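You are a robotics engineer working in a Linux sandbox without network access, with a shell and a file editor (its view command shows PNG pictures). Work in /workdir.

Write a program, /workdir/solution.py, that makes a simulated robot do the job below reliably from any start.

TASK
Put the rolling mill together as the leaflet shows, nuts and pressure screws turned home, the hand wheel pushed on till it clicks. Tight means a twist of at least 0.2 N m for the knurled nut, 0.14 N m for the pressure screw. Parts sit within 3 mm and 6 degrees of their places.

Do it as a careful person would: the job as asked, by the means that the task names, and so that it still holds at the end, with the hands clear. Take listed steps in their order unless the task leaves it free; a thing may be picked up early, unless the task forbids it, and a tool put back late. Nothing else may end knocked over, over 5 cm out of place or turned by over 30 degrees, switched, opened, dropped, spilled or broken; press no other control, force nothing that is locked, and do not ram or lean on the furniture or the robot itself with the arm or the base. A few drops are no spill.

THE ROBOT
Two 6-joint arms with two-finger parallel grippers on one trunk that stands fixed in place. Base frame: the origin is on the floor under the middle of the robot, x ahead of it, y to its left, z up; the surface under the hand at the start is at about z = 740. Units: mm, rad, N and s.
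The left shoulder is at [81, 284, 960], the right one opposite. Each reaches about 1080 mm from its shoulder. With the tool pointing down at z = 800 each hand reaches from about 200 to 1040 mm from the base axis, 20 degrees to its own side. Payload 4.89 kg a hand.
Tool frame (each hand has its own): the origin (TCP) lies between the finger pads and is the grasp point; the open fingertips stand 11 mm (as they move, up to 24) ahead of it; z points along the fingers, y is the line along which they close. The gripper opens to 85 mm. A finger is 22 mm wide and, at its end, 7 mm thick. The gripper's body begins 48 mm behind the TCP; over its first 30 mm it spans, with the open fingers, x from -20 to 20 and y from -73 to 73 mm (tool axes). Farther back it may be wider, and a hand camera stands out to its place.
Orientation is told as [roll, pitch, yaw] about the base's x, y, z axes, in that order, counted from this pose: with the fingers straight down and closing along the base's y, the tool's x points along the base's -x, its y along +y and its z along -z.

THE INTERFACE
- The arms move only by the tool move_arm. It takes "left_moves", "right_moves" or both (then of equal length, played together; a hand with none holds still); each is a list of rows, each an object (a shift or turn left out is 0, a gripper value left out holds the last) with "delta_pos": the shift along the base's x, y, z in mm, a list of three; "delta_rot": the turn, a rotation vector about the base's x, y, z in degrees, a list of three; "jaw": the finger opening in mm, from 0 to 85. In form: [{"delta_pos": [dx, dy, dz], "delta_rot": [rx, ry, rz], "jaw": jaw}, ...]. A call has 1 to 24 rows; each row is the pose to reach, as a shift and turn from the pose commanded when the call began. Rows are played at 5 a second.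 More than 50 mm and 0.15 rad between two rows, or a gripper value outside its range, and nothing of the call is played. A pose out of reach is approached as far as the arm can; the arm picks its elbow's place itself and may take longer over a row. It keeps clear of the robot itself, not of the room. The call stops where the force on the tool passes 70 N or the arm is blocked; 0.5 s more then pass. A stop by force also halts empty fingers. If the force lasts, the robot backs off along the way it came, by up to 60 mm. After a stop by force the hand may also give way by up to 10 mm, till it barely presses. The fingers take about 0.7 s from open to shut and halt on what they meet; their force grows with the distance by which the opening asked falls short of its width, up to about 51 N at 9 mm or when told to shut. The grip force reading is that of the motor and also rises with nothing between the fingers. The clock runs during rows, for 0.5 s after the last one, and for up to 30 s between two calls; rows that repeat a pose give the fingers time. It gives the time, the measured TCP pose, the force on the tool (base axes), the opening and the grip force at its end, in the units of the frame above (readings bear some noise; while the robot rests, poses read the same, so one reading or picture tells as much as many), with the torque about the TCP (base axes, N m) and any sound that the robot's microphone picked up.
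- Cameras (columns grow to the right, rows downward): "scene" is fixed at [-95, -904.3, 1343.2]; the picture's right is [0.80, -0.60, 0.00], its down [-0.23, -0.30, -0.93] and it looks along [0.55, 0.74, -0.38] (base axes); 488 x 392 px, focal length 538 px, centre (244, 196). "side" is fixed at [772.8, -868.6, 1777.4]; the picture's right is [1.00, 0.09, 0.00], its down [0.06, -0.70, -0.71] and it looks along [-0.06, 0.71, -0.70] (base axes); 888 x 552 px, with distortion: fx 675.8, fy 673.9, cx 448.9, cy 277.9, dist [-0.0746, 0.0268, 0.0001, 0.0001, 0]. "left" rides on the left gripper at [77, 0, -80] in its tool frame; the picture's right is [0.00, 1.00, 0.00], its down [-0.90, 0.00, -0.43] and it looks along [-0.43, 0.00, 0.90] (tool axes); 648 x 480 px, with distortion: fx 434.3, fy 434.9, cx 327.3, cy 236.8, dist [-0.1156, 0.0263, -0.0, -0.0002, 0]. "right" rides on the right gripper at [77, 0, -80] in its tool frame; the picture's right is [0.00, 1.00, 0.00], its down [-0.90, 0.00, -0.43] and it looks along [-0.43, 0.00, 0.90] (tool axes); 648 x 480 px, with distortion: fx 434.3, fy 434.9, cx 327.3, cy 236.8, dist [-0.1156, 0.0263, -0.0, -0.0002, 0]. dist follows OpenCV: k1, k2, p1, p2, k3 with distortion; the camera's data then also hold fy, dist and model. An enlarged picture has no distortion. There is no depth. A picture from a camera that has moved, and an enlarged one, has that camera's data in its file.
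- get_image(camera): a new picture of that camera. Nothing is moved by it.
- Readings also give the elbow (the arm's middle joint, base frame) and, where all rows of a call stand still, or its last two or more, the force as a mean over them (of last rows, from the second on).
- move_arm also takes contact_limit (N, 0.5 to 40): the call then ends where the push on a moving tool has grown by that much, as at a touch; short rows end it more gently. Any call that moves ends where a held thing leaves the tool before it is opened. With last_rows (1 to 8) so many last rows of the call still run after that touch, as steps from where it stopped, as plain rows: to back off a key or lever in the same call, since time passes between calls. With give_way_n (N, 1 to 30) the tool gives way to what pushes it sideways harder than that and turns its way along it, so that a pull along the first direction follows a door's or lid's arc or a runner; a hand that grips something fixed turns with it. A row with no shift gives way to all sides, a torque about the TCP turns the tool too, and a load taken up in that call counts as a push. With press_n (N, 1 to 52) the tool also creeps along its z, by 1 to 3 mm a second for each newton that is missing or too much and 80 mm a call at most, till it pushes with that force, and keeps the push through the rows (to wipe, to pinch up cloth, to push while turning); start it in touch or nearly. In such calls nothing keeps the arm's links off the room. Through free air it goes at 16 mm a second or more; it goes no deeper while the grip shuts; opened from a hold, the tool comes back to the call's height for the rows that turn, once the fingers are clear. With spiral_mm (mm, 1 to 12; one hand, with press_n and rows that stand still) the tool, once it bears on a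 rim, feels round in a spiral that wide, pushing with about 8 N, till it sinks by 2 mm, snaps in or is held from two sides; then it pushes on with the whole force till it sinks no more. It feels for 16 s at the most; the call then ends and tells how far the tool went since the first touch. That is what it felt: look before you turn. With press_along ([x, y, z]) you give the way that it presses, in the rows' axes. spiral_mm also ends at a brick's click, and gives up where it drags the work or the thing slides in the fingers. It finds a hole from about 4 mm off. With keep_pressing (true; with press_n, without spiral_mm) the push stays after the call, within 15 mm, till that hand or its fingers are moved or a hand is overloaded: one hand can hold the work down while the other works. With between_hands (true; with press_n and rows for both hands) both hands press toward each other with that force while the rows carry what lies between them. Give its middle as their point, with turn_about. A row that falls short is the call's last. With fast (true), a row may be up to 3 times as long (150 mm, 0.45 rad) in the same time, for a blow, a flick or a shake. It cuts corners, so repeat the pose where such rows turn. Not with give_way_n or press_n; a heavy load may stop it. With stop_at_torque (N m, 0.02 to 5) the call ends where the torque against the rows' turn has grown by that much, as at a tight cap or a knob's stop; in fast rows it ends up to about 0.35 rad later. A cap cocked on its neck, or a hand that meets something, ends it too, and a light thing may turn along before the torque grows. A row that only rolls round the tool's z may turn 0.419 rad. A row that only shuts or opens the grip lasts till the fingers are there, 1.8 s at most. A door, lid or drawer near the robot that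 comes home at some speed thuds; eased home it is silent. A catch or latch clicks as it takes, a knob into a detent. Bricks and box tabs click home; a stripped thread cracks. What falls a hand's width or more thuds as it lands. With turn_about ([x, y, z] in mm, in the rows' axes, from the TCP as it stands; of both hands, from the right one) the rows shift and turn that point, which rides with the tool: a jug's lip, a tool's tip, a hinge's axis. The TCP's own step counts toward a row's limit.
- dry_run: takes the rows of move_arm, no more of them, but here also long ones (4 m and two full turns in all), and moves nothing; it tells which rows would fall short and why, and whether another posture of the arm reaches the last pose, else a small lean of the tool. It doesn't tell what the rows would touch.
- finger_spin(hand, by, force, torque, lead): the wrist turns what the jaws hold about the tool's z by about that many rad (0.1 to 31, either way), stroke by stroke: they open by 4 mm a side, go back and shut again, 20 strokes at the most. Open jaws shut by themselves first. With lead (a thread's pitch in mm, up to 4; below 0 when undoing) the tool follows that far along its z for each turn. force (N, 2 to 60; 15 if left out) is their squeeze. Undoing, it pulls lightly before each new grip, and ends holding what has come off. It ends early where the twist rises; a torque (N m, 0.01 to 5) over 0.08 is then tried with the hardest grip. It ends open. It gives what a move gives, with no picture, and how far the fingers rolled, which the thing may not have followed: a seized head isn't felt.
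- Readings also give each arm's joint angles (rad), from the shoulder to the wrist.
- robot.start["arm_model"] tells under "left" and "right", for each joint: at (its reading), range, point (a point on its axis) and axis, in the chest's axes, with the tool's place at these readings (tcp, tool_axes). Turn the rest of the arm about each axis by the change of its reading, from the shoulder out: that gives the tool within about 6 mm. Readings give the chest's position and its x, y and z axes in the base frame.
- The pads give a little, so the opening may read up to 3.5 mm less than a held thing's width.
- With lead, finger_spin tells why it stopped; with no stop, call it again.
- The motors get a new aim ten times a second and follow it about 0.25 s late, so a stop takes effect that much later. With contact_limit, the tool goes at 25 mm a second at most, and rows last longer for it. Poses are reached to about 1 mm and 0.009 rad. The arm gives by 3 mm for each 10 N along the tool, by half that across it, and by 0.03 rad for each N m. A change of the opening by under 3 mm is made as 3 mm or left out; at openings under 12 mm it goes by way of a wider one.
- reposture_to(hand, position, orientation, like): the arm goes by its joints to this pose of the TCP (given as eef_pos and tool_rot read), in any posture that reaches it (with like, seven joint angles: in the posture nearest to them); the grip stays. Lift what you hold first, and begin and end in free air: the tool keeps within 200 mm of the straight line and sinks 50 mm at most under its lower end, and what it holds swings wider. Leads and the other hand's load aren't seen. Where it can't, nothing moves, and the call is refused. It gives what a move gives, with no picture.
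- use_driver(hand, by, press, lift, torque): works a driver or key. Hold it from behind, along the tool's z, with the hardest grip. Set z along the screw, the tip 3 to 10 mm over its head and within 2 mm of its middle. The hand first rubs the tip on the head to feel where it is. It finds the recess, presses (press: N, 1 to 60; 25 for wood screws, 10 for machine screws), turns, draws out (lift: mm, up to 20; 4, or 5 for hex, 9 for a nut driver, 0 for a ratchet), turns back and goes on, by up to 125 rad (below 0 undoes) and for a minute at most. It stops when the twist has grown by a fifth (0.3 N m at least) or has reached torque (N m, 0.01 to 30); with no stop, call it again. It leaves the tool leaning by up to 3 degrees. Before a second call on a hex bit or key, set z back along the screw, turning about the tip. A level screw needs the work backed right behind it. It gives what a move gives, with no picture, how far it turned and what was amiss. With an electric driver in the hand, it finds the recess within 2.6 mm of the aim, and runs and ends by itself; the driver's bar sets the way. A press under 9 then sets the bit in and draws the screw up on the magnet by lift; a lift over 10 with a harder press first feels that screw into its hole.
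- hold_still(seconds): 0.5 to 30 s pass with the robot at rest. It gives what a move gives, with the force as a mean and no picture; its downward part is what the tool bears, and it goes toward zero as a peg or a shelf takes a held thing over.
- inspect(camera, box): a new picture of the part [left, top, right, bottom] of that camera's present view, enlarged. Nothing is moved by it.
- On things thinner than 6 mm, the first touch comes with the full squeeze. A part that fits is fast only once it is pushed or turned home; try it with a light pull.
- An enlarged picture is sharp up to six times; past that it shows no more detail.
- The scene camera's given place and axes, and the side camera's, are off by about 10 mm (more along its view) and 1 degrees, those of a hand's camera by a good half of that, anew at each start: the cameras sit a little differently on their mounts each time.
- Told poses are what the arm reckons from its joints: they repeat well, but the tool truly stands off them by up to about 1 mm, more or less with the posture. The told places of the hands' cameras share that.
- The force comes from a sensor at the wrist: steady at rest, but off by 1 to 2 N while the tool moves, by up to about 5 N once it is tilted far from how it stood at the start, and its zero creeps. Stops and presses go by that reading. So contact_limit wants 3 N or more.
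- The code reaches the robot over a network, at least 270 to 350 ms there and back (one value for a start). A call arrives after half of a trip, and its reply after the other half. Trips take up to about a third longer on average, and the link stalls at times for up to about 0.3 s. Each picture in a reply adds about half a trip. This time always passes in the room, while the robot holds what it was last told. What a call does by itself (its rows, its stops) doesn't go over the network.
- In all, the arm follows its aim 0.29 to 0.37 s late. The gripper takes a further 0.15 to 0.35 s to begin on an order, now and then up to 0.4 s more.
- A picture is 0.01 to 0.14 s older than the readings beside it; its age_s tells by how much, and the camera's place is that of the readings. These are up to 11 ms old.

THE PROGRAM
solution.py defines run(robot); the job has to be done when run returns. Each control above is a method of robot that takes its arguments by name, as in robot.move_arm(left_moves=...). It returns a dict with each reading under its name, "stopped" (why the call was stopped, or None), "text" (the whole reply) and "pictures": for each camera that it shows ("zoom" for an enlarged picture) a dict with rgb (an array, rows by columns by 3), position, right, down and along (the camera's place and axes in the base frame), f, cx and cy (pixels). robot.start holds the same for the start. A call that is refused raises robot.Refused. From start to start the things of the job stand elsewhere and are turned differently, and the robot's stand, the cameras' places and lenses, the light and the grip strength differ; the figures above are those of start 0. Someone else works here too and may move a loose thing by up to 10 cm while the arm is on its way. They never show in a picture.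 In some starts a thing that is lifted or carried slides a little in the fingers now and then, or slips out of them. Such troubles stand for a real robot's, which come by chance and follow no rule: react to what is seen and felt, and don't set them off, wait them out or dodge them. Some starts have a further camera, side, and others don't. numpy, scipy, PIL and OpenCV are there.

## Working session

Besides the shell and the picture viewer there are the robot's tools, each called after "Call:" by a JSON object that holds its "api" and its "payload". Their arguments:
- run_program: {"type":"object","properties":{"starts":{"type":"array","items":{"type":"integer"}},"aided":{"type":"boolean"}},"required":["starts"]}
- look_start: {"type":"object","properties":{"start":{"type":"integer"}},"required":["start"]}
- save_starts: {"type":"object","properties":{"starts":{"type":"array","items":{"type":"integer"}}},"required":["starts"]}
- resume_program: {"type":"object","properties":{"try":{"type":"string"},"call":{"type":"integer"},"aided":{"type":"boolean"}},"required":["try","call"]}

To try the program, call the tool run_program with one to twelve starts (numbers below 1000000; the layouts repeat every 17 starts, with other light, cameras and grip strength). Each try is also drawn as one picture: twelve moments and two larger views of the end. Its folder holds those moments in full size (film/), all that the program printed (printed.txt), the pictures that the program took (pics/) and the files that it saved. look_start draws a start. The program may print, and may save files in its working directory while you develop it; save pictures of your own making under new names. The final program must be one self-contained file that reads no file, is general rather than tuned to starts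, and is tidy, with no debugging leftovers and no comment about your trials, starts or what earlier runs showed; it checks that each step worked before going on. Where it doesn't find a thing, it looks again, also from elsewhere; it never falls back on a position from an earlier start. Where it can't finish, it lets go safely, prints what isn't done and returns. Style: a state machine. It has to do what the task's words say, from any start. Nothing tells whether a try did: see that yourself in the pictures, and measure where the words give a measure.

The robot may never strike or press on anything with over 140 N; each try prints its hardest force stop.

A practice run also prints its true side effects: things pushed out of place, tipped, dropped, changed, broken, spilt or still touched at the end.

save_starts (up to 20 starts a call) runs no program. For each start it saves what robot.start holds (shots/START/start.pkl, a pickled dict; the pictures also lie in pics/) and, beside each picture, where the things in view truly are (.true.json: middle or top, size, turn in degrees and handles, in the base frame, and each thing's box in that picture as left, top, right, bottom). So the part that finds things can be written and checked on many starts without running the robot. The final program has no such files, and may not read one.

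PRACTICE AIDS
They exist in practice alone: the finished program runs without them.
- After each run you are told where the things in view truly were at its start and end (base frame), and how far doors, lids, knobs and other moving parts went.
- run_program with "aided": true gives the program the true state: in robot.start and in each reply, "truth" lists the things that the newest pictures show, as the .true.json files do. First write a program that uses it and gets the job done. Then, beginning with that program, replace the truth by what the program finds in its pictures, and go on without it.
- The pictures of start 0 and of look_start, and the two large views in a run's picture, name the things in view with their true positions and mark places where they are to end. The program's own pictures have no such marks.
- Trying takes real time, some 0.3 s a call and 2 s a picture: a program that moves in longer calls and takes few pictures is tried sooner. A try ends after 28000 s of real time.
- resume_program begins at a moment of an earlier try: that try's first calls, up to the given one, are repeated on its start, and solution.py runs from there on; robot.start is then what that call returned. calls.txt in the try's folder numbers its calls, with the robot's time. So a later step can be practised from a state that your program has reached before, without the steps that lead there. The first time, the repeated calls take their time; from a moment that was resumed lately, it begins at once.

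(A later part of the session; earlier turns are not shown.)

```bash
cd /workdir; cat src/d_arm.py src/h_crew.py
```

```text
# ---------------------------------------------------------------- the arms

TOLD_MOUNT = pose(77, 0, -80, roll=-25.5, yaw=90)
# How far the tool may rest from its aim, in mm and degrees.
PLAY = np.array([0.8, 0.8, 0.8, 0.4, 0.4, 0.4])
# How far the arm gives under a push, in mm for each newton.
GIVE = 0.36


class Trouble(Exception):
    """A step did not go as it should."""


def rigid(position, x_axis, y_axis, z_axis):
    left, _, right = np.linalg.svd(np.c_[x_axis, y_axis, z_axis])
    result = np.eye(4)
    result[:3, :3], result[:3, 3] = left @ right, position
    return result


def camera_pose(data):
    return rigid(data["position"], data["right"], data["down"], data["along"])


def cross(a, b):
    return np.array([a[1] * b[2] - a[2] * b[1], a[2] * b[0] - a[0] * b[2], a[0] * b[1] - a[1] * b[0]])


class Arm:
    """Kinematics of one arm, in the posture with the elbow up."""

    UPPER, FORE, ASIDE, WRIST, TOOL = 425.0, 392.0, 134.0, 100.0, 242.0
    STRETCH = 812.0
    # Stretches of the row of balls that `bulk` gives.
    MOVING, FROM_ELBOW, FOREARM, WRIST_END = slice(8, -2), slice(24, -2), slice(24, 40), slice(30, -2)

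    def __init__(self, side, start):
        model = start["arm_model"][side]
        self.side, self.sign = side, 1 if side == "left" else -1
        self.base = np.add(start["chest position"], model["point"][0])
        self.limits = np.delete(np.array(model["range"], float), 2, 0) + (0.06, -0.06)
        self.limits[4] = 0.5, np.pi - 0.5
        self.parking = pose(330, 400, 1150, pitch=180) if side == "left" else pose(290, -560, 1150, pitch=180, yaw=-30)

    def joints(self, tool):
        """The joint angles for a pose of the tool, or None where it is out of reach."""
        forward = tool[:3, 2]
        wrist = tool[:3, 3] - self.TOOL * forward - self.base
        radius = np.hypot(wrist[0], wrist[1])
        if radius < 1.3 * self.ASIDE:
            return None
        swing = np.arctan2(wrist[1], wrist[0]) + self.sign * np.arcsin(self.ASIDE / radius)
        out, left = np.array([np.cos(swing), np.sin(swing), 0]), np.array([-np.sin(swing), np.cos(swing), 0])
        link = unit(cross(forward, left))
        far, high = (wrist - self.WRIST * link) @ out, wrist[2] - self.WRIST * link[2]
        span = np.hypot(far, high)
        if not 120 < span < self.STRETCH:
            return None
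        elbow = np.arccos((span ** 2 - self.UPPER ** 2 - self.FORE ** 2) / (2 * self.UPPER * self.FORE))
        lift = np.arctan2(far, high) - np.arctan2(self.FORE * np.sin(elbow), self.UPPER + self.FORE * np.cos(elbow))
        angles = np.array([-self.sign * swing, lift, elbow, lift + elbow + np.arctan2(link[2], link @ out),
                           np.arccos(np.clip(-self.sign * forward @ left, -1, 1)),
                           -self.sign * np.arctan2(-tool[:3, 0] @ cross(forward, link), -tool[:3, 0] @ link)])
        return angles if ((angles > self.limits[:, 0]) & (angles < self.limits[:, 1])).all() else None

    def chain(self, angles):
        """The tool's pose for joint angles, and the links as rods (start, end, radius)."""
        swing, lift, elbow, nod, lean, roll = angles * (-self.sign, 1, 1, 1, 1, -self.sign)
        out, left = np.array([np.cos(swing), np.sin(swing), 0]), np.array([-np.sin(swing), np.cos(swing), 0])
        inward = -self.sign * left
        middle = self.base + self.UPPER * (np.sin(lift) * out + np.cos(lift) * Z)
        end = middle + self.FORE * (np.sin(lift + elbow) * out + np.cos(lift + elbow) * Z)
        link = np.cos(nod - lift - elbow) * out + np.sin(nod - lift - elbow) * Z
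        corner = end + self.ASIDE * inward
        wrist = corner + self.WRIST * link
        forward = np.cos(lean) * inward + np.sin(lean) * cross(left, link)
        x_axis = -np.cos(roll) * link - np.sin(roll) * cross(forward, link)
        tool = np.eye(4)
        tool[:3] = np.array([x_axis, cross(forward, x_axis), forward, wrist + self.TOOL * forward]).T
        return tool, [(self.base - 160 * Z, self.base, 75), (self.base + 138 * inward, middle + 138 * inward, 55),
                      (middle + 20 * inward, middle + 150 * inward, 56), (middle + 7 * inward, end + 7 * inward, 42),
                      (end - 16 * inward, corner, 42), (corner - 20 * link, wrist, 42),
                      (wrist - 20 * forward, wrist + 85 * forward, 42)]

    @functools.lru_cache(8)
    def bulk(self, angles):
        """Centres and radii of balls that fill the links; the last two enclose the gripper."""
        tool, rods = self.chain(np.array(angles))
        shares = np.linspace(0, 1, 8)[:, None]
        centres = [start + shares * (end - start) for start, end, _ in rods] + [apply(tool, [-90 * Z, 0 * Z])]
        return np.vstack(centres), np.r_[np.repeat([radius for *_, radius in rods], len(shares)), 100.0, 100.0]


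class Hand(Arm):
    """One arm with its gripper and camera. `aim` is the pose last commanded, `tool` the one last read.

    The tool's readings and the camera's told places differ by a steady `bias`; poses are kept in the camera's terms.
    """

    def __init__(self, robot, side):
        super().__init__(side, robot.start)
        self.robot = robot
        self.bias, self.looks, self.clicked, self.blocked = np.zeros(3), 0, False, []
        self.read(robot.start)
        self.aim = self.tool
        self.mount = TOLD_MOUNT

    def read(self, reply):
        def reading(name):
            return reply[f"{self.side}_{name}"]

        self.tool = pose(*(self.bias + reading("eef_pos")), *np.degrees(reading("tool_rot"))) @ pose(pitch=180)
        self.angles = np.delete(np.array(reading("joint angles"), float), 2)
        self.opening, self.squeeze = reading("grip_width"), reading("gripper_force")
        self.clicked |= bool(re.search(r"heard:.*(snap|click)", reply["text"]))
        return reply

    def follow(self, poses, jaw=None, **options):
        """Move through the poses. Returns why the move was stopped, or None."""
        for first in range(0, len(poses), 24):
            steps = [difference(self.aim, target) for target in poses[first:first + 24]]
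            rows = [{"delta_pos": step[:3].tolist(), "delta_rot": step[3:].tolist()} for step in steps]
            if jaw is not None:
                rows[0]["jaw"] = float(np.clip(jaw, 0, 85))
            stop = self.read(self.robot.move_arm(**{f"{self.side}_moves": rows}, **options))["stopped"]
            if stop and "blocked" in stop:
                self.blocked.append(self.angles)
            if stop or "press_n" in options:
                self.aim = self.tool
                return stop
            self.aim = moved(self.aim, steps[-1])
        error = difference(self.aim, self.tool)
        short = np.linalg.norm(error[:3]) > 8
        if short and (angles := self.joints(self.aim)) is not None:
            self.blocked.append(angles)
        self.aim = moved(self.aim, error - 0.75 * np.clip(error, -PLAY, PLAY))
        return "the tool fell short of its aim" if short else None

    def glide(self, target, stride=25.0, **options):
        """Move in a straight line."""
        step = difference(self.aim, target)
        count = int(max(np.linalg.norm(step[:3]) / stride, np.linalg.norm(step[3:]) / 6)) + 1
        return self.follow([moved(self.aim, step * (k + 1) / count) for k in range(count)], **options)

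    def set_jaw(self, opening):
        self.follow([self.aim], jaw=opening)

    def press(self, way, forces, **options):
        """Push with one force after the other till something has clicked, then ease off."""
        for force in forces:
            self.follow([self.aim] * 8, press_n=force, press_along=way.tolist(), **options)
            if self.clicked:
                break
        self.glide(shifted(self.aim, -GIVE * force * way), 5)

    def spin(self, angle, thread):
        """Turn a part along its thread, stroke by stroke. Returns whether the twist rose to the thread's torque."""
        reply = self.read(self.robot.finger_spin(hand=self.side, by=angle, force=20, torque=thread.torque,
                                                 lead=float(np.copysign(thread.lead, angle))))
        self.aim = self.tool
        return "rose to the torque" in reply["text"]

    def picture(self, data):
        tool = camera_pose(data) @ inverse(TOLD_MOUNT)
        return Picture(data, tool, self.mount, [(hand_shape(round(max(self.opening, 0)), False), tool)])

    def look(self):
        picture = self.picture(self.robot.get_image(camera=self.side)["pictures"][self.side])
        self.looks += 1
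        change = (picture.tool - self.tool)[:3, 3] / self.looks
        self.bias, self.tool, self.aim = self.bias + change, shifted(self.tool, change), shifted(self.aim, change)
        return picture


# ---------------------------------------------------------------- moving about and looking

# Spots, in the frame's coordinates, round which the cameras see all of the bench.
SURVEY = [(-120, 420, 0), (130, 420, 0), (130, 200, 0), (-130, 200, 0),
          (-130, -40, 0), (130, -40, 0), (130, -350, 0), (-120, -350, 0)]
FRAME_PLAY = (1.2, 1.2, 1.2, 0.12, 0.12, 0.2)
# A part that is seen so near to its seat, in mm, is home.
HOME = 2.2


class Hold:
    """A part in the fingers, as the hand's camera sees it. `place` is in the tool's frame."""

    SLIDE = (3, 0.5, 3, 1, 5, 2)

    def __init__(self, hand, bench, shape, places):
        """Begin with a part that is gripped but still rests, near one of some places."""
        self.hand, self.bench, self.shape, self.width = hand, bench, shape, hand.opening
        picture = hand.look()
        place, support = max((settle(picture, shape, place, blockers=bench.solids()) for place in places),
                             key=lambda pair: pair[1])
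        self.place, self.misfit = inverse(picture.tool) @ places[0], np.eye(4)
        if support > 0.35:
            self.place = inverse(picture.tool) @ place
            self.misfit = inverse(self.place) @ self.fit(picture, self.place)[0]
        note("held", support, difference(places[0], place), difference(self.place, self.place @ self.misfit))

    @property
    def lasts(self):
        return abs(self.hand.opening - self.width) < 4

    def fit(self, picture, place):
        found, support = settle(picture, self.shape, picture.tool @ place, self.SLIDE, (3, 2, 1.2, 0.7, 0.5),
                                self.bench.solids(), picture.tool)
        return inverse(picture.tool) @ found, support

    def follow(self, picture):
        """Note how the part has slid. Returns how much, in mm or degrees."""
        expected = self.place @ self.misfit
        seen, support = self.fit(picture, expected)
        shifts = grid(picture.tool[:3, 0], picture.tool[:3, 2], 14, 1)
        pad = fingertip(self.width) - 8
        swung = [picture.tool @ pose(z=pad, pitch=angle) @ pose(z=-pad) @ expected for angle in range(-24, 25, 6)]
        rough = sorted((best_shift(picture, self.shape, place, shifts, blockers=()) for place in swung),
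                       key=lambda pair: -pair[0])
        for _, place in rough[:3]:
            other, other_support = self.fit(picture, inverse(picture.tool) @ place)
            if other_support > support + 0.06:
                seen, support = other, other_support
        change = difference(expected, seen)
        slide = max(np.linalg.norm(change[:3]), 0.6 * np.linalg.norm(change[3:]))
        note("hold", support, change)
        if support < 0.35 or slide < 0.7:
            return 0.0
        self.place = seen @ inverse(self.misfit)
        return slide


class Crew:
    """Both arms as they move over the bench and keep its map up to date."""

    def __init__(self, hands, bench):
        self.hands, self.bench = hands, bench

    def drive(self, hand, target, jaw=None, load=None):
        """Take a clear way to a pose. Returns whether there was one."""
        cramped = jaw is not None and jaw > hand.opening + 3 and self.bench.room(hand, hand.angles, jaw) < 8
        path = self.bench.route(hand, target, hand.opening if cramped else max(jaw or 0, hand.opening), load)
        if path is None:
            return False
        stop = hand.follow(path, jaw=None if cramped else jaw)
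        if stop:
            raise Trouble(f"the {hand.side} arm was stopped on its way: {stop}")
        if cramped:
            hand.set_jaw(jaw)
        return True

    def park(self, hand):
        if np.linalg.norm(difference(hand.tool, hand.parking)) > 10 and not self.drive(hand, hand.parking):
            raise Trouble(f"the {hand.side} arm has no clear way back")

    def travel(self, hand, target, jaw=None, load=None):
        self.park(self.bench.other(hand))
        if not self.drive(hand, target, jaw, load):
            raise Trouble(f"the {hand.side} arm has no clear way")

    def view(self, hand, point, distance, elevation, bearing_angle, jaw=85, but=()):
        """A picture of a point from about the wished direction, or None."""
        self.park(self.bench.other(hand))
        for tool in itertools.islice(self.bench.viewpoints(hand, point, distance, elevation, bearing_angle, but), 8):
            if self.drive(hand, tool, jaw):
                return hand.look()
        return None

    def nearer_first(self, point):
        return sorted(self.hands, key=lambda hand: np.linalg.norm(point - hand.base - hand.sign * 60 * Y))

    def glance(self, point, distance, elevation=64, bearing_angle=0, but=()):
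        """A picture of a point from either hand, or None."""
        pictures = (self.view(hand, point, distance, elevation, bearing_angle, but=but) for hand in self.nearer_first(point))
        return next((picture for picture in pictures if picture), None)

    def examine(self, kind, place, hand):
        """Pictures of a thing, first from where most of it shows, with a given hand if that can be done."""
        centre, shape, solids = apply(place, kind.shape.centre), kind.shape, self.bench.solids()

        def shown(direction):
            eye = apply(pose(*centre, yaw=direction[1]) @ pose(pitch=90 + direction[0]), -250 * Z)
            points = apply(place, shape.points[shape.visible(apply(inverse(place), eye))])
            hidden = [other.hides(apply(inverse(at), points), apply(inverse(at), eye)) for other, at in solids]
            return 1 - np.any(hidden, 0).mean() - abs(direction[1]) / 900

        directions = sorted(itertools.product((56, 44), range(-100, 101, 25)), key=shown, reverse=True)
        while directions:
            best = directions[0]
            directions = [direction for direction in directions if abs(direction[1] - best[1]) > 40]
            picture = (self.view(hand, centre, 230, *best, but=self.bench.things)
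                       or self.glance(centre, 260, *best, self.bench.things))
            if picture:
                yield picture

    def frame_in(self, picture, part):
        """The frame's place as one picture shows it, which is free of the arm's own small errors there."""
        frame = self.bench.frame
        blockers = [*self.bench.solids([frame]), part]
        place, support = settle(picture, FRAME.shape, frame.place, FRAME_PLAY, (2.5, 1.5, 1, 0.7), blockers)
        return place if support > 0.3 else frame.place

    def find_in_seat(self, step, hand):
        """How far short of its seat a part that is not on the map stands, or None where it is not seen there."""
        kind, best = step.kind, (0.0, None)
        spread = np.r_[0.4 + 3 * np.abs(step.way), 1, 1, 8 if step.thread else 1]
        for picture in itertools.islice(self.examine(kind, self.bench.frame.place @ step.seat, hand), 3):
            frame = self.frame_in(picture, (kind.shape, self.bench.frame.place @ step.seat))
            sighting, seat, way = self.sighting(picture), frame @ step.seat, frame[:3, :3] @ step.way
            for back in np.arange(0, step.rim + 1, 4):
                for yaw in (0, 12, 24) if kind is SCREW else (0,):
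                    seen = sighting.judge(kind, shifted(seat, -back * way) @ pose(yaw=yaw), spread)
                    best = max(best, (seen.score, difference(seen.place, seat)[:3] @ way), key=lambda pair: pair[0])
                if best[0] > 0.65 and abs(best[1]) < HOME:
                    break
            note("seat", *best)
            if best[0] > 0.45 and abs(best[1]) < HOME:
                break
        return best[1] if best[0] > 0.36 else None

    def sighting(self, picture):
        top = picture.silhouette(GREEN_TOP, self.bench.frame.place)
        return Sighting(picture, self.bench.level, self.bench.things, ~top)

    def refresh(self, picture, kinds, upright=True):
        """Drop what a picture shows to be gone and add what is new. Returns the spots that stay unexplained."""
        sighting = self.sighting(picture)
        for thing in [thing for thing in self.bench.things if thing.loose]:
            shown, match = sighting.colour_match(thing.kind, thing.place, thing)
            if shown < 0.6:
                continue
            seen = sighting.reconsider(thing, sighting.judge(thing.kind, thing.place, but=thing), kinds, upright)
            if seen.score > SURE and (seen.score > thing.score - 0.1 or thing.kind.rivals):
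                thing.kind, thing.place, thing.score = seen.kind, seen.place, seen.score
                sighting.account_for(thing)
            elif seen.score < 0.3 and match < 0.55:
                self.bench.things.remove(thing)
                del sighting.masks[thing]
        found, spots = sighting.discover(kinds, upright)
        self.bench.things += found
        return spots
```

```bash
cd /workdir; cat src/z_job.py
```

```text
# ---------------------------------------------------------------- the job

TABLE_HEIGHT = 740.0
# The push, in newtons, that ends a careful move.
TOUCH = 5.0
# How often a state may come round for one part.
PATIENCE = 9


class Job:
    """The state machine: each state is a method that returns the next state, or None at the end.

    locate_frame > calibrate_cameras > locate_leaflet > survey, then for each step of the leaflet
    choose > approach > grasp > carry > align > insert > (screw_home) > release > verify, and at last review > finish.
    A part that can't be fitted as it lies goes from grasp to put_down and back to choose.
    verify calls for push_home or regrip where a part is not home yet. Any Trouble leads to recover.
    """

    def __init__(self, robot):
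        self.robot = robot
        self.hands = [Hand(robot, side) for side in ("left", "right")]
        self.hand = self.hands[1]
        self.steps = leaflet()
        self.done = {}
        self.visits = Counter()
        self.bench = self.crew = self.step = self.planner = self.plan = self.hold = self.seating = None
        # The step's part is in the mill or right before it; that part on the map; its thread has come tight.
        self.at_mill, self.fitting, self.tight = False, None, False

    def run(self, state):
        while state:
            state = self.advance(state)

    def advance(self, state):
        self.visits[state] += 1
        if self.visits[state] > PATIENCE:
            return self.give_up
        try:
            return state()
        except (Trouble, self.robot.Refused) as trouble:
            print(f"Setback: {trouble}")
            return self.recover

    @property
    def name(self):
        return self.step.kind.name

    @property
    def way(self):
        return self.bench.frame.place[:3, :3] @ self.step.way

    @property
    def fastened(self):
        if self.step.clicks:
            return any(hand.clicked for hand in self.hands)
        return self.tight or not self.step.thread

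    def at_hand(self):
        """The loose parts that would do for the step."""
        return [thing for thing in self.bench.things if thing.loose and thing.kind is self.step.kind]

    def lacking(self):
        """The kinds of which fewer are known than the job has."""
        known = [thing.kind for thing in self.bench.things]
        wanted = [*HOLDERS, *(step.kind for step in self.steps)]
        return [kind for kind in [*HOLDERS, *PARTS] if known.count(kind) < wanted.count(kind)]

    def loose_kinds(self):
        """What may turn up on the table."""
        lacking = self.lacking()
        packed = [kind for holder in HOLDERS if holder in lacking for kind, _ in holder.contents]
        to_do = [step.kind for step in self.steps if step not in self.done]
        return [kind for kind in [*HOLDERS, *PARTS]
                if kind not in packed and (kind in lacking or kind in to_do and kind.stand is None)]

    def forget(self, thing):
        if thing in self.bench.things:
            self.bench.things.remove(thing)

    # -- getting to know the bench

    def spot_frame(self):
        """Roughly where the frame stands, as the hands see it while they turn on the spot."""
        homes = [hand.aim for hand in self.hands]
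        for yaw in (60, -60, 0):
            spot = blue_patch([hand.look() for hand in self.hands], TABLE_HEIGHT)
            if spot is not None:
                return spot
            for hand, home in zip(self.hands, homes):
                hand.glide(moved(home, (0, 0, 0, 0, 0, yaw)))
        raise Trouble("the frame is not in sight")

    def locate_frame(self):
        spot = self.spot_frame()
        self.bench = Bench(pose(*spot), self.hands)
        self.crew = Crew(self.hands, self.bench)
        for bearing_angle in (30, 0, 60):
            picture = self.crew.view(self.hands[1], spot + 60 * Z, 450, 64, bearing_angle, but=[self.bench.frame])
            seen = picture and blue_patch([picture], TABLE_HEIGHT)
            if seen is not None:
                spot = seen
                places = [shifted(turned, spot) for turned in lying_poses(FRAME, pose())]
                frame = find_large(Sighting(picture, TABLE_HEIGHT), FRAME, places, grid(X, Y, 54, 3))
                note("frame", frame.place[:3, 3], heading(frame.place), frame.score)
                self.bench.frame.place = pose(*frame.place[:2, 3], TABLE_HEIGHT, yaw=heading(frame.place))
                if frame.score > 0.3:
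                    return self.calibrate_cameras
        raise Trouble("the frame can't be made out")

    def calibrate_cameras(self):
        frame, swing = self.bench.frame, 9 * self.visits[self.recover]
        for hand in self.hands[::-1]:
            views = []
            for jaw, elevation, bearing_angle in ((85, 50, 0), (55, 62, 65), (28, 78, 0), (45, 62, -65)):
                picture = self.crew.view(hand, frame.centre - 25 * Z, 330, elevation, bearing_angle + swing, jaw, [frame])
                if picture:
                    views.append((picture, hand.opening))
            if len(views) < 3:
                raise Trouble(f"the {hand.side} camera has too few views of the frame")
            mount, place, support = calibrate(hand, views, frame.place)
            note("calibrated", hand.side, place[:3, 3], heading(place), support)
            if support < 0.45:
                raise Trouble(f"the {hand.side} camera's views of the frame don't agree")
            hand.mount, frame.place = mount, place
        return self.locate_leaflet

    def locate_leaflet(self):
        """The leaflet stands behind the frame, where the hands have to keep clear of it."""
        frame = self.bench.frame
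        places = [frame.place @ pose(x=190, yaw=yaw) for yaw in np.arange(-21, 22, 1.5)]
        for elevation, bearing_angle in ((56, 0), (44, -30), (44, 30)):
            picture = self.crew.glance(apply(frame.place, (200, 0, 60)), 540, elevation, bearing_angle, self.bench.things)
            seen = picture and find_large(Sighting(picture, self.bench.level, [frame]), LEAFLET, places, grid(X, Y, 240, 4))
            if seen and seen.score > 0.4:
                note("leaflet", (inverse(frame.place) @ seen.place)[:3, 3], heading(seen.place), seen.score)
                self.bench.leaflet.place = pose(*seen.place[:2, 3], self.bench.level, yaw=heading(seen.place))
                break
        return self.survey

    def look_over(self, spot, elevation=64, bearing_angle=0, upright=True):
        picture = self.crew.glance(np.r_[spot[:2], self.bench.level + 10], 340, elevation, bearing_angle)
        return self.crew.refresh(picture, self.loose_kinds(), upright) if picture else []

    def survey(self):
        odd = [spot for point in apply(self.bench.frame.place, SURVEY) for spot in self.look_over(point)]
        note("lacking", [kind.name for kind in self.lacking()], np.round(odd).tolist())
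        for spot, bearing_angle in itertools.product(odd[:6], (35, -35)):
            if self.lacking():
                self.look_over(spot, 70, bearing_angle)
        return self.next_step

    # -- one part after the other

    def next_step(self):
        self.step = next((step for step in self.steps if step not in self.done), None)
        self.plan, self.at_mill, self.fitting, self.tight = None, False, None, False
        self.visits = Counter({self.review: self.visits[self.review]})
        return self.choose if self.step else self.review

    def choose(self):
        things = [self.fitting] if self.fitting else self.at_hand()
        if not things:
            return self.search
        self.planner = Planner(self.bench, self.step, 2.0 * max(0, self.visits[self.recover] - 1))
        self.plan = self.planner.plan(things)
        if self.plan is None:
            raise Trouble(f"no way is found to take the {self.name}")
        self.hand = self.plan.hand
        return self.approach

    def approach(self):
        """Stand off from the part and see where it lies now."""
        hand, thing, _, pick, _ = self.plan
        self.crew.travel(hand, pick.tool @ pose(z=-STAND_OFF), pick.opening)
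        sighting = self.crew.sighting(hand.look())
        seen = sighting.locate(thing.kind, thing.place, thing)
        if (other := sighting.reconsider(thing, seen, self.loose_kinds())) is not seen:
            thing.kind, thing.place, thing.score = other.kind, other.place, other.score
            return self.choose
        tool = seen.place @ inverse(thing.place) @ pick.tool
        note("seen", seen.score, difference(pick.tool, tool))
        if seen.score < 0.35:
            raise Trouble(f"the {thing.kind.name} is not where it was")
        thing.place = seen.place
        self.plan = self.plan._replace(pick=pick._replace(tool=tool))
        return self.grasp if np.linalg.norm(difference(pick.tool, tool)) < 7 else self.choose

    def grasp(self):
        hand, thing, grip, pick, goal = self.plan
        if hand.glide(pick.tool, 10, contact_limit=TOUCH):
            raise Trouble(f"the fingers met something over the {thing.kind.name}")
        hand.set_jaw(0)
        if not grip.width - 4.5 < hand.opening < max(grip.width + 4, pick.opening - 10):
            raise Trouble(f"the fingers missed the {thing.kind.name}")
        thing.place = pick.tool @ inverse(grip.tool)
        yaws = np.linspace(0, -pick.skew, abs(pick.skew) // 7 + 1)
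        self.forget(thing)
        self.hold = Hold(hand, self.bench, thing.kind.shape, [thing.turned(yaw) for yaw in yaws])
        thing.place = hand.tool @ self.hold.place
        self.at_mill, self.fitting = False, None
        if hand.glide(raised(hand.aim, 40), 15):
            raise Trouble(f"the {thing.kind.name} did not come up")
        return self.carry if goal is None else self.put_down

    def put_down(self):
        hand, thing, grip, _, goal = self.plan
        self.crew.travel(hand, raised(goal @ inverse(self.hold.place), 40), load=self.hold)
        self.hold.follow(hand.look())
        hand.glide(raised(goal @ inverse(self.hold.place), 25), 10, contact_limit=TOUCH)
        hand.glide(raised(goal @ inverse(self.hold.place), -3), 5, contact_limit=TOUCH)
        if not self.hold.lasts or (hand.tool @ self.hold.place)[2, 3] > goal[2, 3] + 6:
            raise Trouble(f"the {thing.kind.name} did not reach the table")
        hand.set_jaw(max(grip.width, self.hold.width) + 14)
        self.hold, thing.place = None, goal
        self.bench.things.append(thing)
        hand.glide(hand.aim @ pose(z=-STAND_OFF))
        return self.choose

    def carry(self):
        self.seating = self.planner.seating(self.hand, self.hold.place, self.plan.grip.width, 0.7)
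        if self.seating is None:
            raise Trouble(f"the {self.name} can't be fitted as it is held")
        self.crew.travel(self.hand, shifted(self.seating.tool, -(self.step.entry + 10) * self.way), load=self.hold)
        self.at_mill = True
        return self.align

    def line_up(self, back, tolerance):
        """Bring the part on the line to its seat, as the camera sees both. Returns False if that needs a new plan."""
        for _ in range(3):
            picture = self.hand.look()
            if self.hold.follow(picture) > 2.5:
                return False
            part = picture.tool @ self.hold.place
            frame = self.crew.frame_in(picture, (self.hold.shape, part))
            seat = pose(*apply(frame, self.step.seat[:3, 3]), yaw=heading(frame)) @ self.seating.turn
            self.seating = self.seating._replace(tool=seat @ inverse(self.hold.place))
            error = difference(part, shifted(seat, -back * self.way))
            note("error", error)
            if self.hand.joints(shifted(self.seating.tool, -(self.step.entry + 7) * self.way)) is None:
                return False
            if np.linalg.norm(np.cross(error[:3], self.way)) < tolerance and np.linalg.norm(error[3:]) < 1:
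                break
            self.draw_near(back)
        return True

    def draw_near(self, back):
        if self.hand.glide(shifted(self.seating.tool, -back * self.way), 10, contact_limit=TOUCH):
            raise Trouble(f"the {self.name} was stopped before its seat")

    def align(self):
        if not self.line_up(self.step.entry + 10, 1.5):
            return self.withdraw
        self.draw_near(self.step.rim + 5)
        return self.insert if self.line_up(self.step.rim + 5, 0.6) else self.withdraw

    def short_of_seat(self):
        return difference(self.hand.tool, self.seating.tool)[:3] @ self.way

    def slide_in(self):
        """Move the part along its way till it meets something. Returns whether it has found its guide."""
        self.hand.glide(shifted(self.seating.tool, (-self.seating.drop or 2) * self.way), 5, contact_limit=TOUCH + 2)
        note("short", self.short_of_seat())
        if not self.hold.lasts:
            raise Trouble(f"the {self.name} left the fingers")
        return self.short_of_seat() < self.step.guided

    def insert(self):
        for hand in self.hands:
            hand.clicked = False
        if not self.slide_in():
            self.hand.press(self.way, [12], spiral_mm=4)
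            self.seating = self.seating._replace(tool=shifted(self.hand.aim, self.short_of_seat() * self.way))
            if not self.slide_in():
                raise Trouble(f"the {self.name} does not go in")
        part = self.hold.place
        centred = angle_between(part[:3, 2], -Z) < 3 and np.linalg.norm(part[:2, 3]) < 1.5
        return self.screw_home if self.step.thread and centred else self.release

    def screw_home(self):
        self.hold = None
        self.tight = any(self.hand.spin(31, self.step.thread) for _ in range(5))
        note("short", self.short_of_seat())
        if self.tight and self.short_of_seat() > 3:
            self.tight = False
            self.hand.spin(-7, self.step.thread)
        return self.release

    def release(self):
        self.hand.set_jaw(self.plan.grip.width + 8)
        self.hold = None
        if self.hand.glide(self.step.leaving(self.hand.aim)):
            raise Trouble(f"the hand was stopped as it left the {self.name}")
        return self.verify

    def verify(self):
        """See how the part sits, and choose what is still to be done to it."""
        self.forget(self.fitting)
        short = self.crew.find_in_seat(self.step, self.hand)
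        if short is None:
            self.at_mill, self.fitting, self.tight = False, None, False
            raise Trouble(f"the {self.name} is not in its seat")
        home = short < HOME and self.fastened
        place = shifted(self.bench.frame.place @ self.step.seat, -(0 if home else short) * self.way)
        self.fitting = Thing(self.step.kind, place, loose=False)
        self.bench.things.append(self.fitting)
        if home:
            self.done[self.step] = self.fitting
            return self.next_step
        if self.step.thread:
            return self.regrip
        return self.push_home if self.visits[self.push_home] < 3 and self.planner.push(self.fitting) else self.choose

    def regrip(self):
        """Take a threaded part that stands on its thread from straight above."""
        turning = self.planner.turning()
        if turning is None:
            raise Trouble(f"no hand can turn the {self.name}")
        self.hand, grip, self.seating = turning
        self.plan = self.plan._replace(hand=self.hand, grip=grip)
        short = difference(self.fitting.place, self.bench.frame.place @ self.step.seat)[:3] @ self.way
        self.crew.travel(self.hand, raised(self.seating.tool, self.step.entry + 10), grip.width + 8)
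        frame = self.crew.frame_in(self.hand.look(), (self.step.kind.shape, self.fitting.place))
        error = apply(frame, self.step.seat[:3, 3]) - apply(self.bench.frame.place, self.step.seat[:3, 3])
        self.seating = self.seating._replace(tool=shifted(self.seating.tool, error))
        self.draw_near(short)
        return self.screw_home

    def push_home(self):
        """Push the part into its seat with the fingertips."""
        self.hand, push = self.planner.push(self.fitting)
        self.crew.travel(self.hand, push.tool @ pose(z=-30), 13)
        if self.hand.glide(push.tool, 10, contact_limit=TOUCH):
            raise Trouble(f"the fingers met something before the {self.name}")
        self.hand.glide(shifted(push.tool, 12 * self.way), 4, contact_limit=TOUCH)
        self.hand.press(self.way, (20, 35, 44, 52) if self.step.clicks else (15,))
        self.hand.glide(push.tool, 10)
        self.hand.glide(push.tool @ pose(z=-30))
        return self.verify

    # -- when something goes wrong

    def recover(self):
        if self.hold and self.hold.lasts:
            return self.withdraw if self.at_mill else self.put_back
        self.let_go()
        if self.step is None:
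            return self.finish if self.done else self.locate_frame
        if self.at_mill:
            return self.verify
        if self.plan:
            self.forget(self.plan.thing)
        return self.search

    def let_go(self):
        """Open fingers that pinch something, and lift any hand that is close to things."""
        self.hold = None
        for hand in self.hands:
            if hand.opening > 3 and hand.squeeze > 15:
                hand.set_jaw(hand.opening + 10)
            if self.bench and self.bench.room(hand, hand.angles, max(hand.opening, 0)) < 25:
                hand.glide(raised(hand.aim, 60), 10, contact_limit=2 * TOUCH)

    def withdraw(self):
        """Back the part out, to set it in anew or, where that keeps failing, to take it anew."""
        if self.hand.glide(shifted(self.hand.aim, min(0, self.short_of_seat() - self.step.entry - 10) * self.way), 10):
            raise Trouble(f"the {self.name} did not come out")
        self.at_mill = False
        return self.carry if self.visits[self.withdraw] % 3 else self.put_back

    def put_back(self):
        hand, thing, grip, *_ = self.plan
        goal = self.planner.put_aside(hand, thing, grip) if self.visits[self.put_back] % 2 else None
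        self.plan = self.plan._replace(goal=thing.place if goal is None else goal)
        return self.put_down

    def search(self):
        """Look for what is lost: first where it was and under the hand, then all over the bench, from three sides."""
        leads = [self.plan.thing.centre, self.hand.tool[:3, 3]] if self.plan else []
        self.plan = None
        for elevation, bearing_angle in ((64, 0), (54, 60), (54, -60)):
            for spot in [*leads, *apply(self.bench.frame.place, SURVEY)]:
                odd = self.look_over(spot, elevation, bearing_angle, upright=False)
                note("lacking", [kind.name for kind in self.lacking()], np.round(odd).tolist())
                if not self.lacking():
                    return self.choose
            if self.at_hand():
                return self.choose
        raise Trouble(f"no {self.name} is in sight")

    # -- the end

    def review(self):
        """Look once more at the last parts, which nothing holds down."""
        for step in self.steps[-4:-1]:
            self.forget(self.done[step])
            short = self.crew.find_in_seat(step, self.hand)
            if short is None or short > HOME:
                del self.done[step]
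                self.next_step()
                self.planner, self.at_mill = Planner(self.bench, step), True
                return self.verify
            self.bench.things.append(self.done[step])
        return self.finish

    def give_up(self):
        """Set down what is held, as safely as that can still be done."""
        self.visits.clear()
        if self.hold and self.hold.lasts:
            with contextlib.suppress(Trouble, self.robot.Refused):
                if self.at_mill:
                    self.withdraw()
                self.put_back()()
        with contextlib.suppress(self.robot.Refused):
            if self.hold and self.hold.lasts:
                height = self.bench.height(self.hold.shape, self.hand.tool @ self.hold.place)
                self.hand.glide(raised(self.hand.aim, -height - 3), 5, contact_limit=TOUCH)
            self.let_go()
        return self.finish

    def finish(self):
        for hand in self.hands if self.crew else ():
            with contextlib.suppress(Trouble, self.robot.Refused):
                self.crew.park(hand)
        left = [step.kind.name for step in self.steps if step not in self.done]
        print("Not done: " + ", ".join(left) if left else "The rolling mill is put together.")
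        return None


def run(robot):
    job = Job(robot)
    job.run(job.locate_frame)
```

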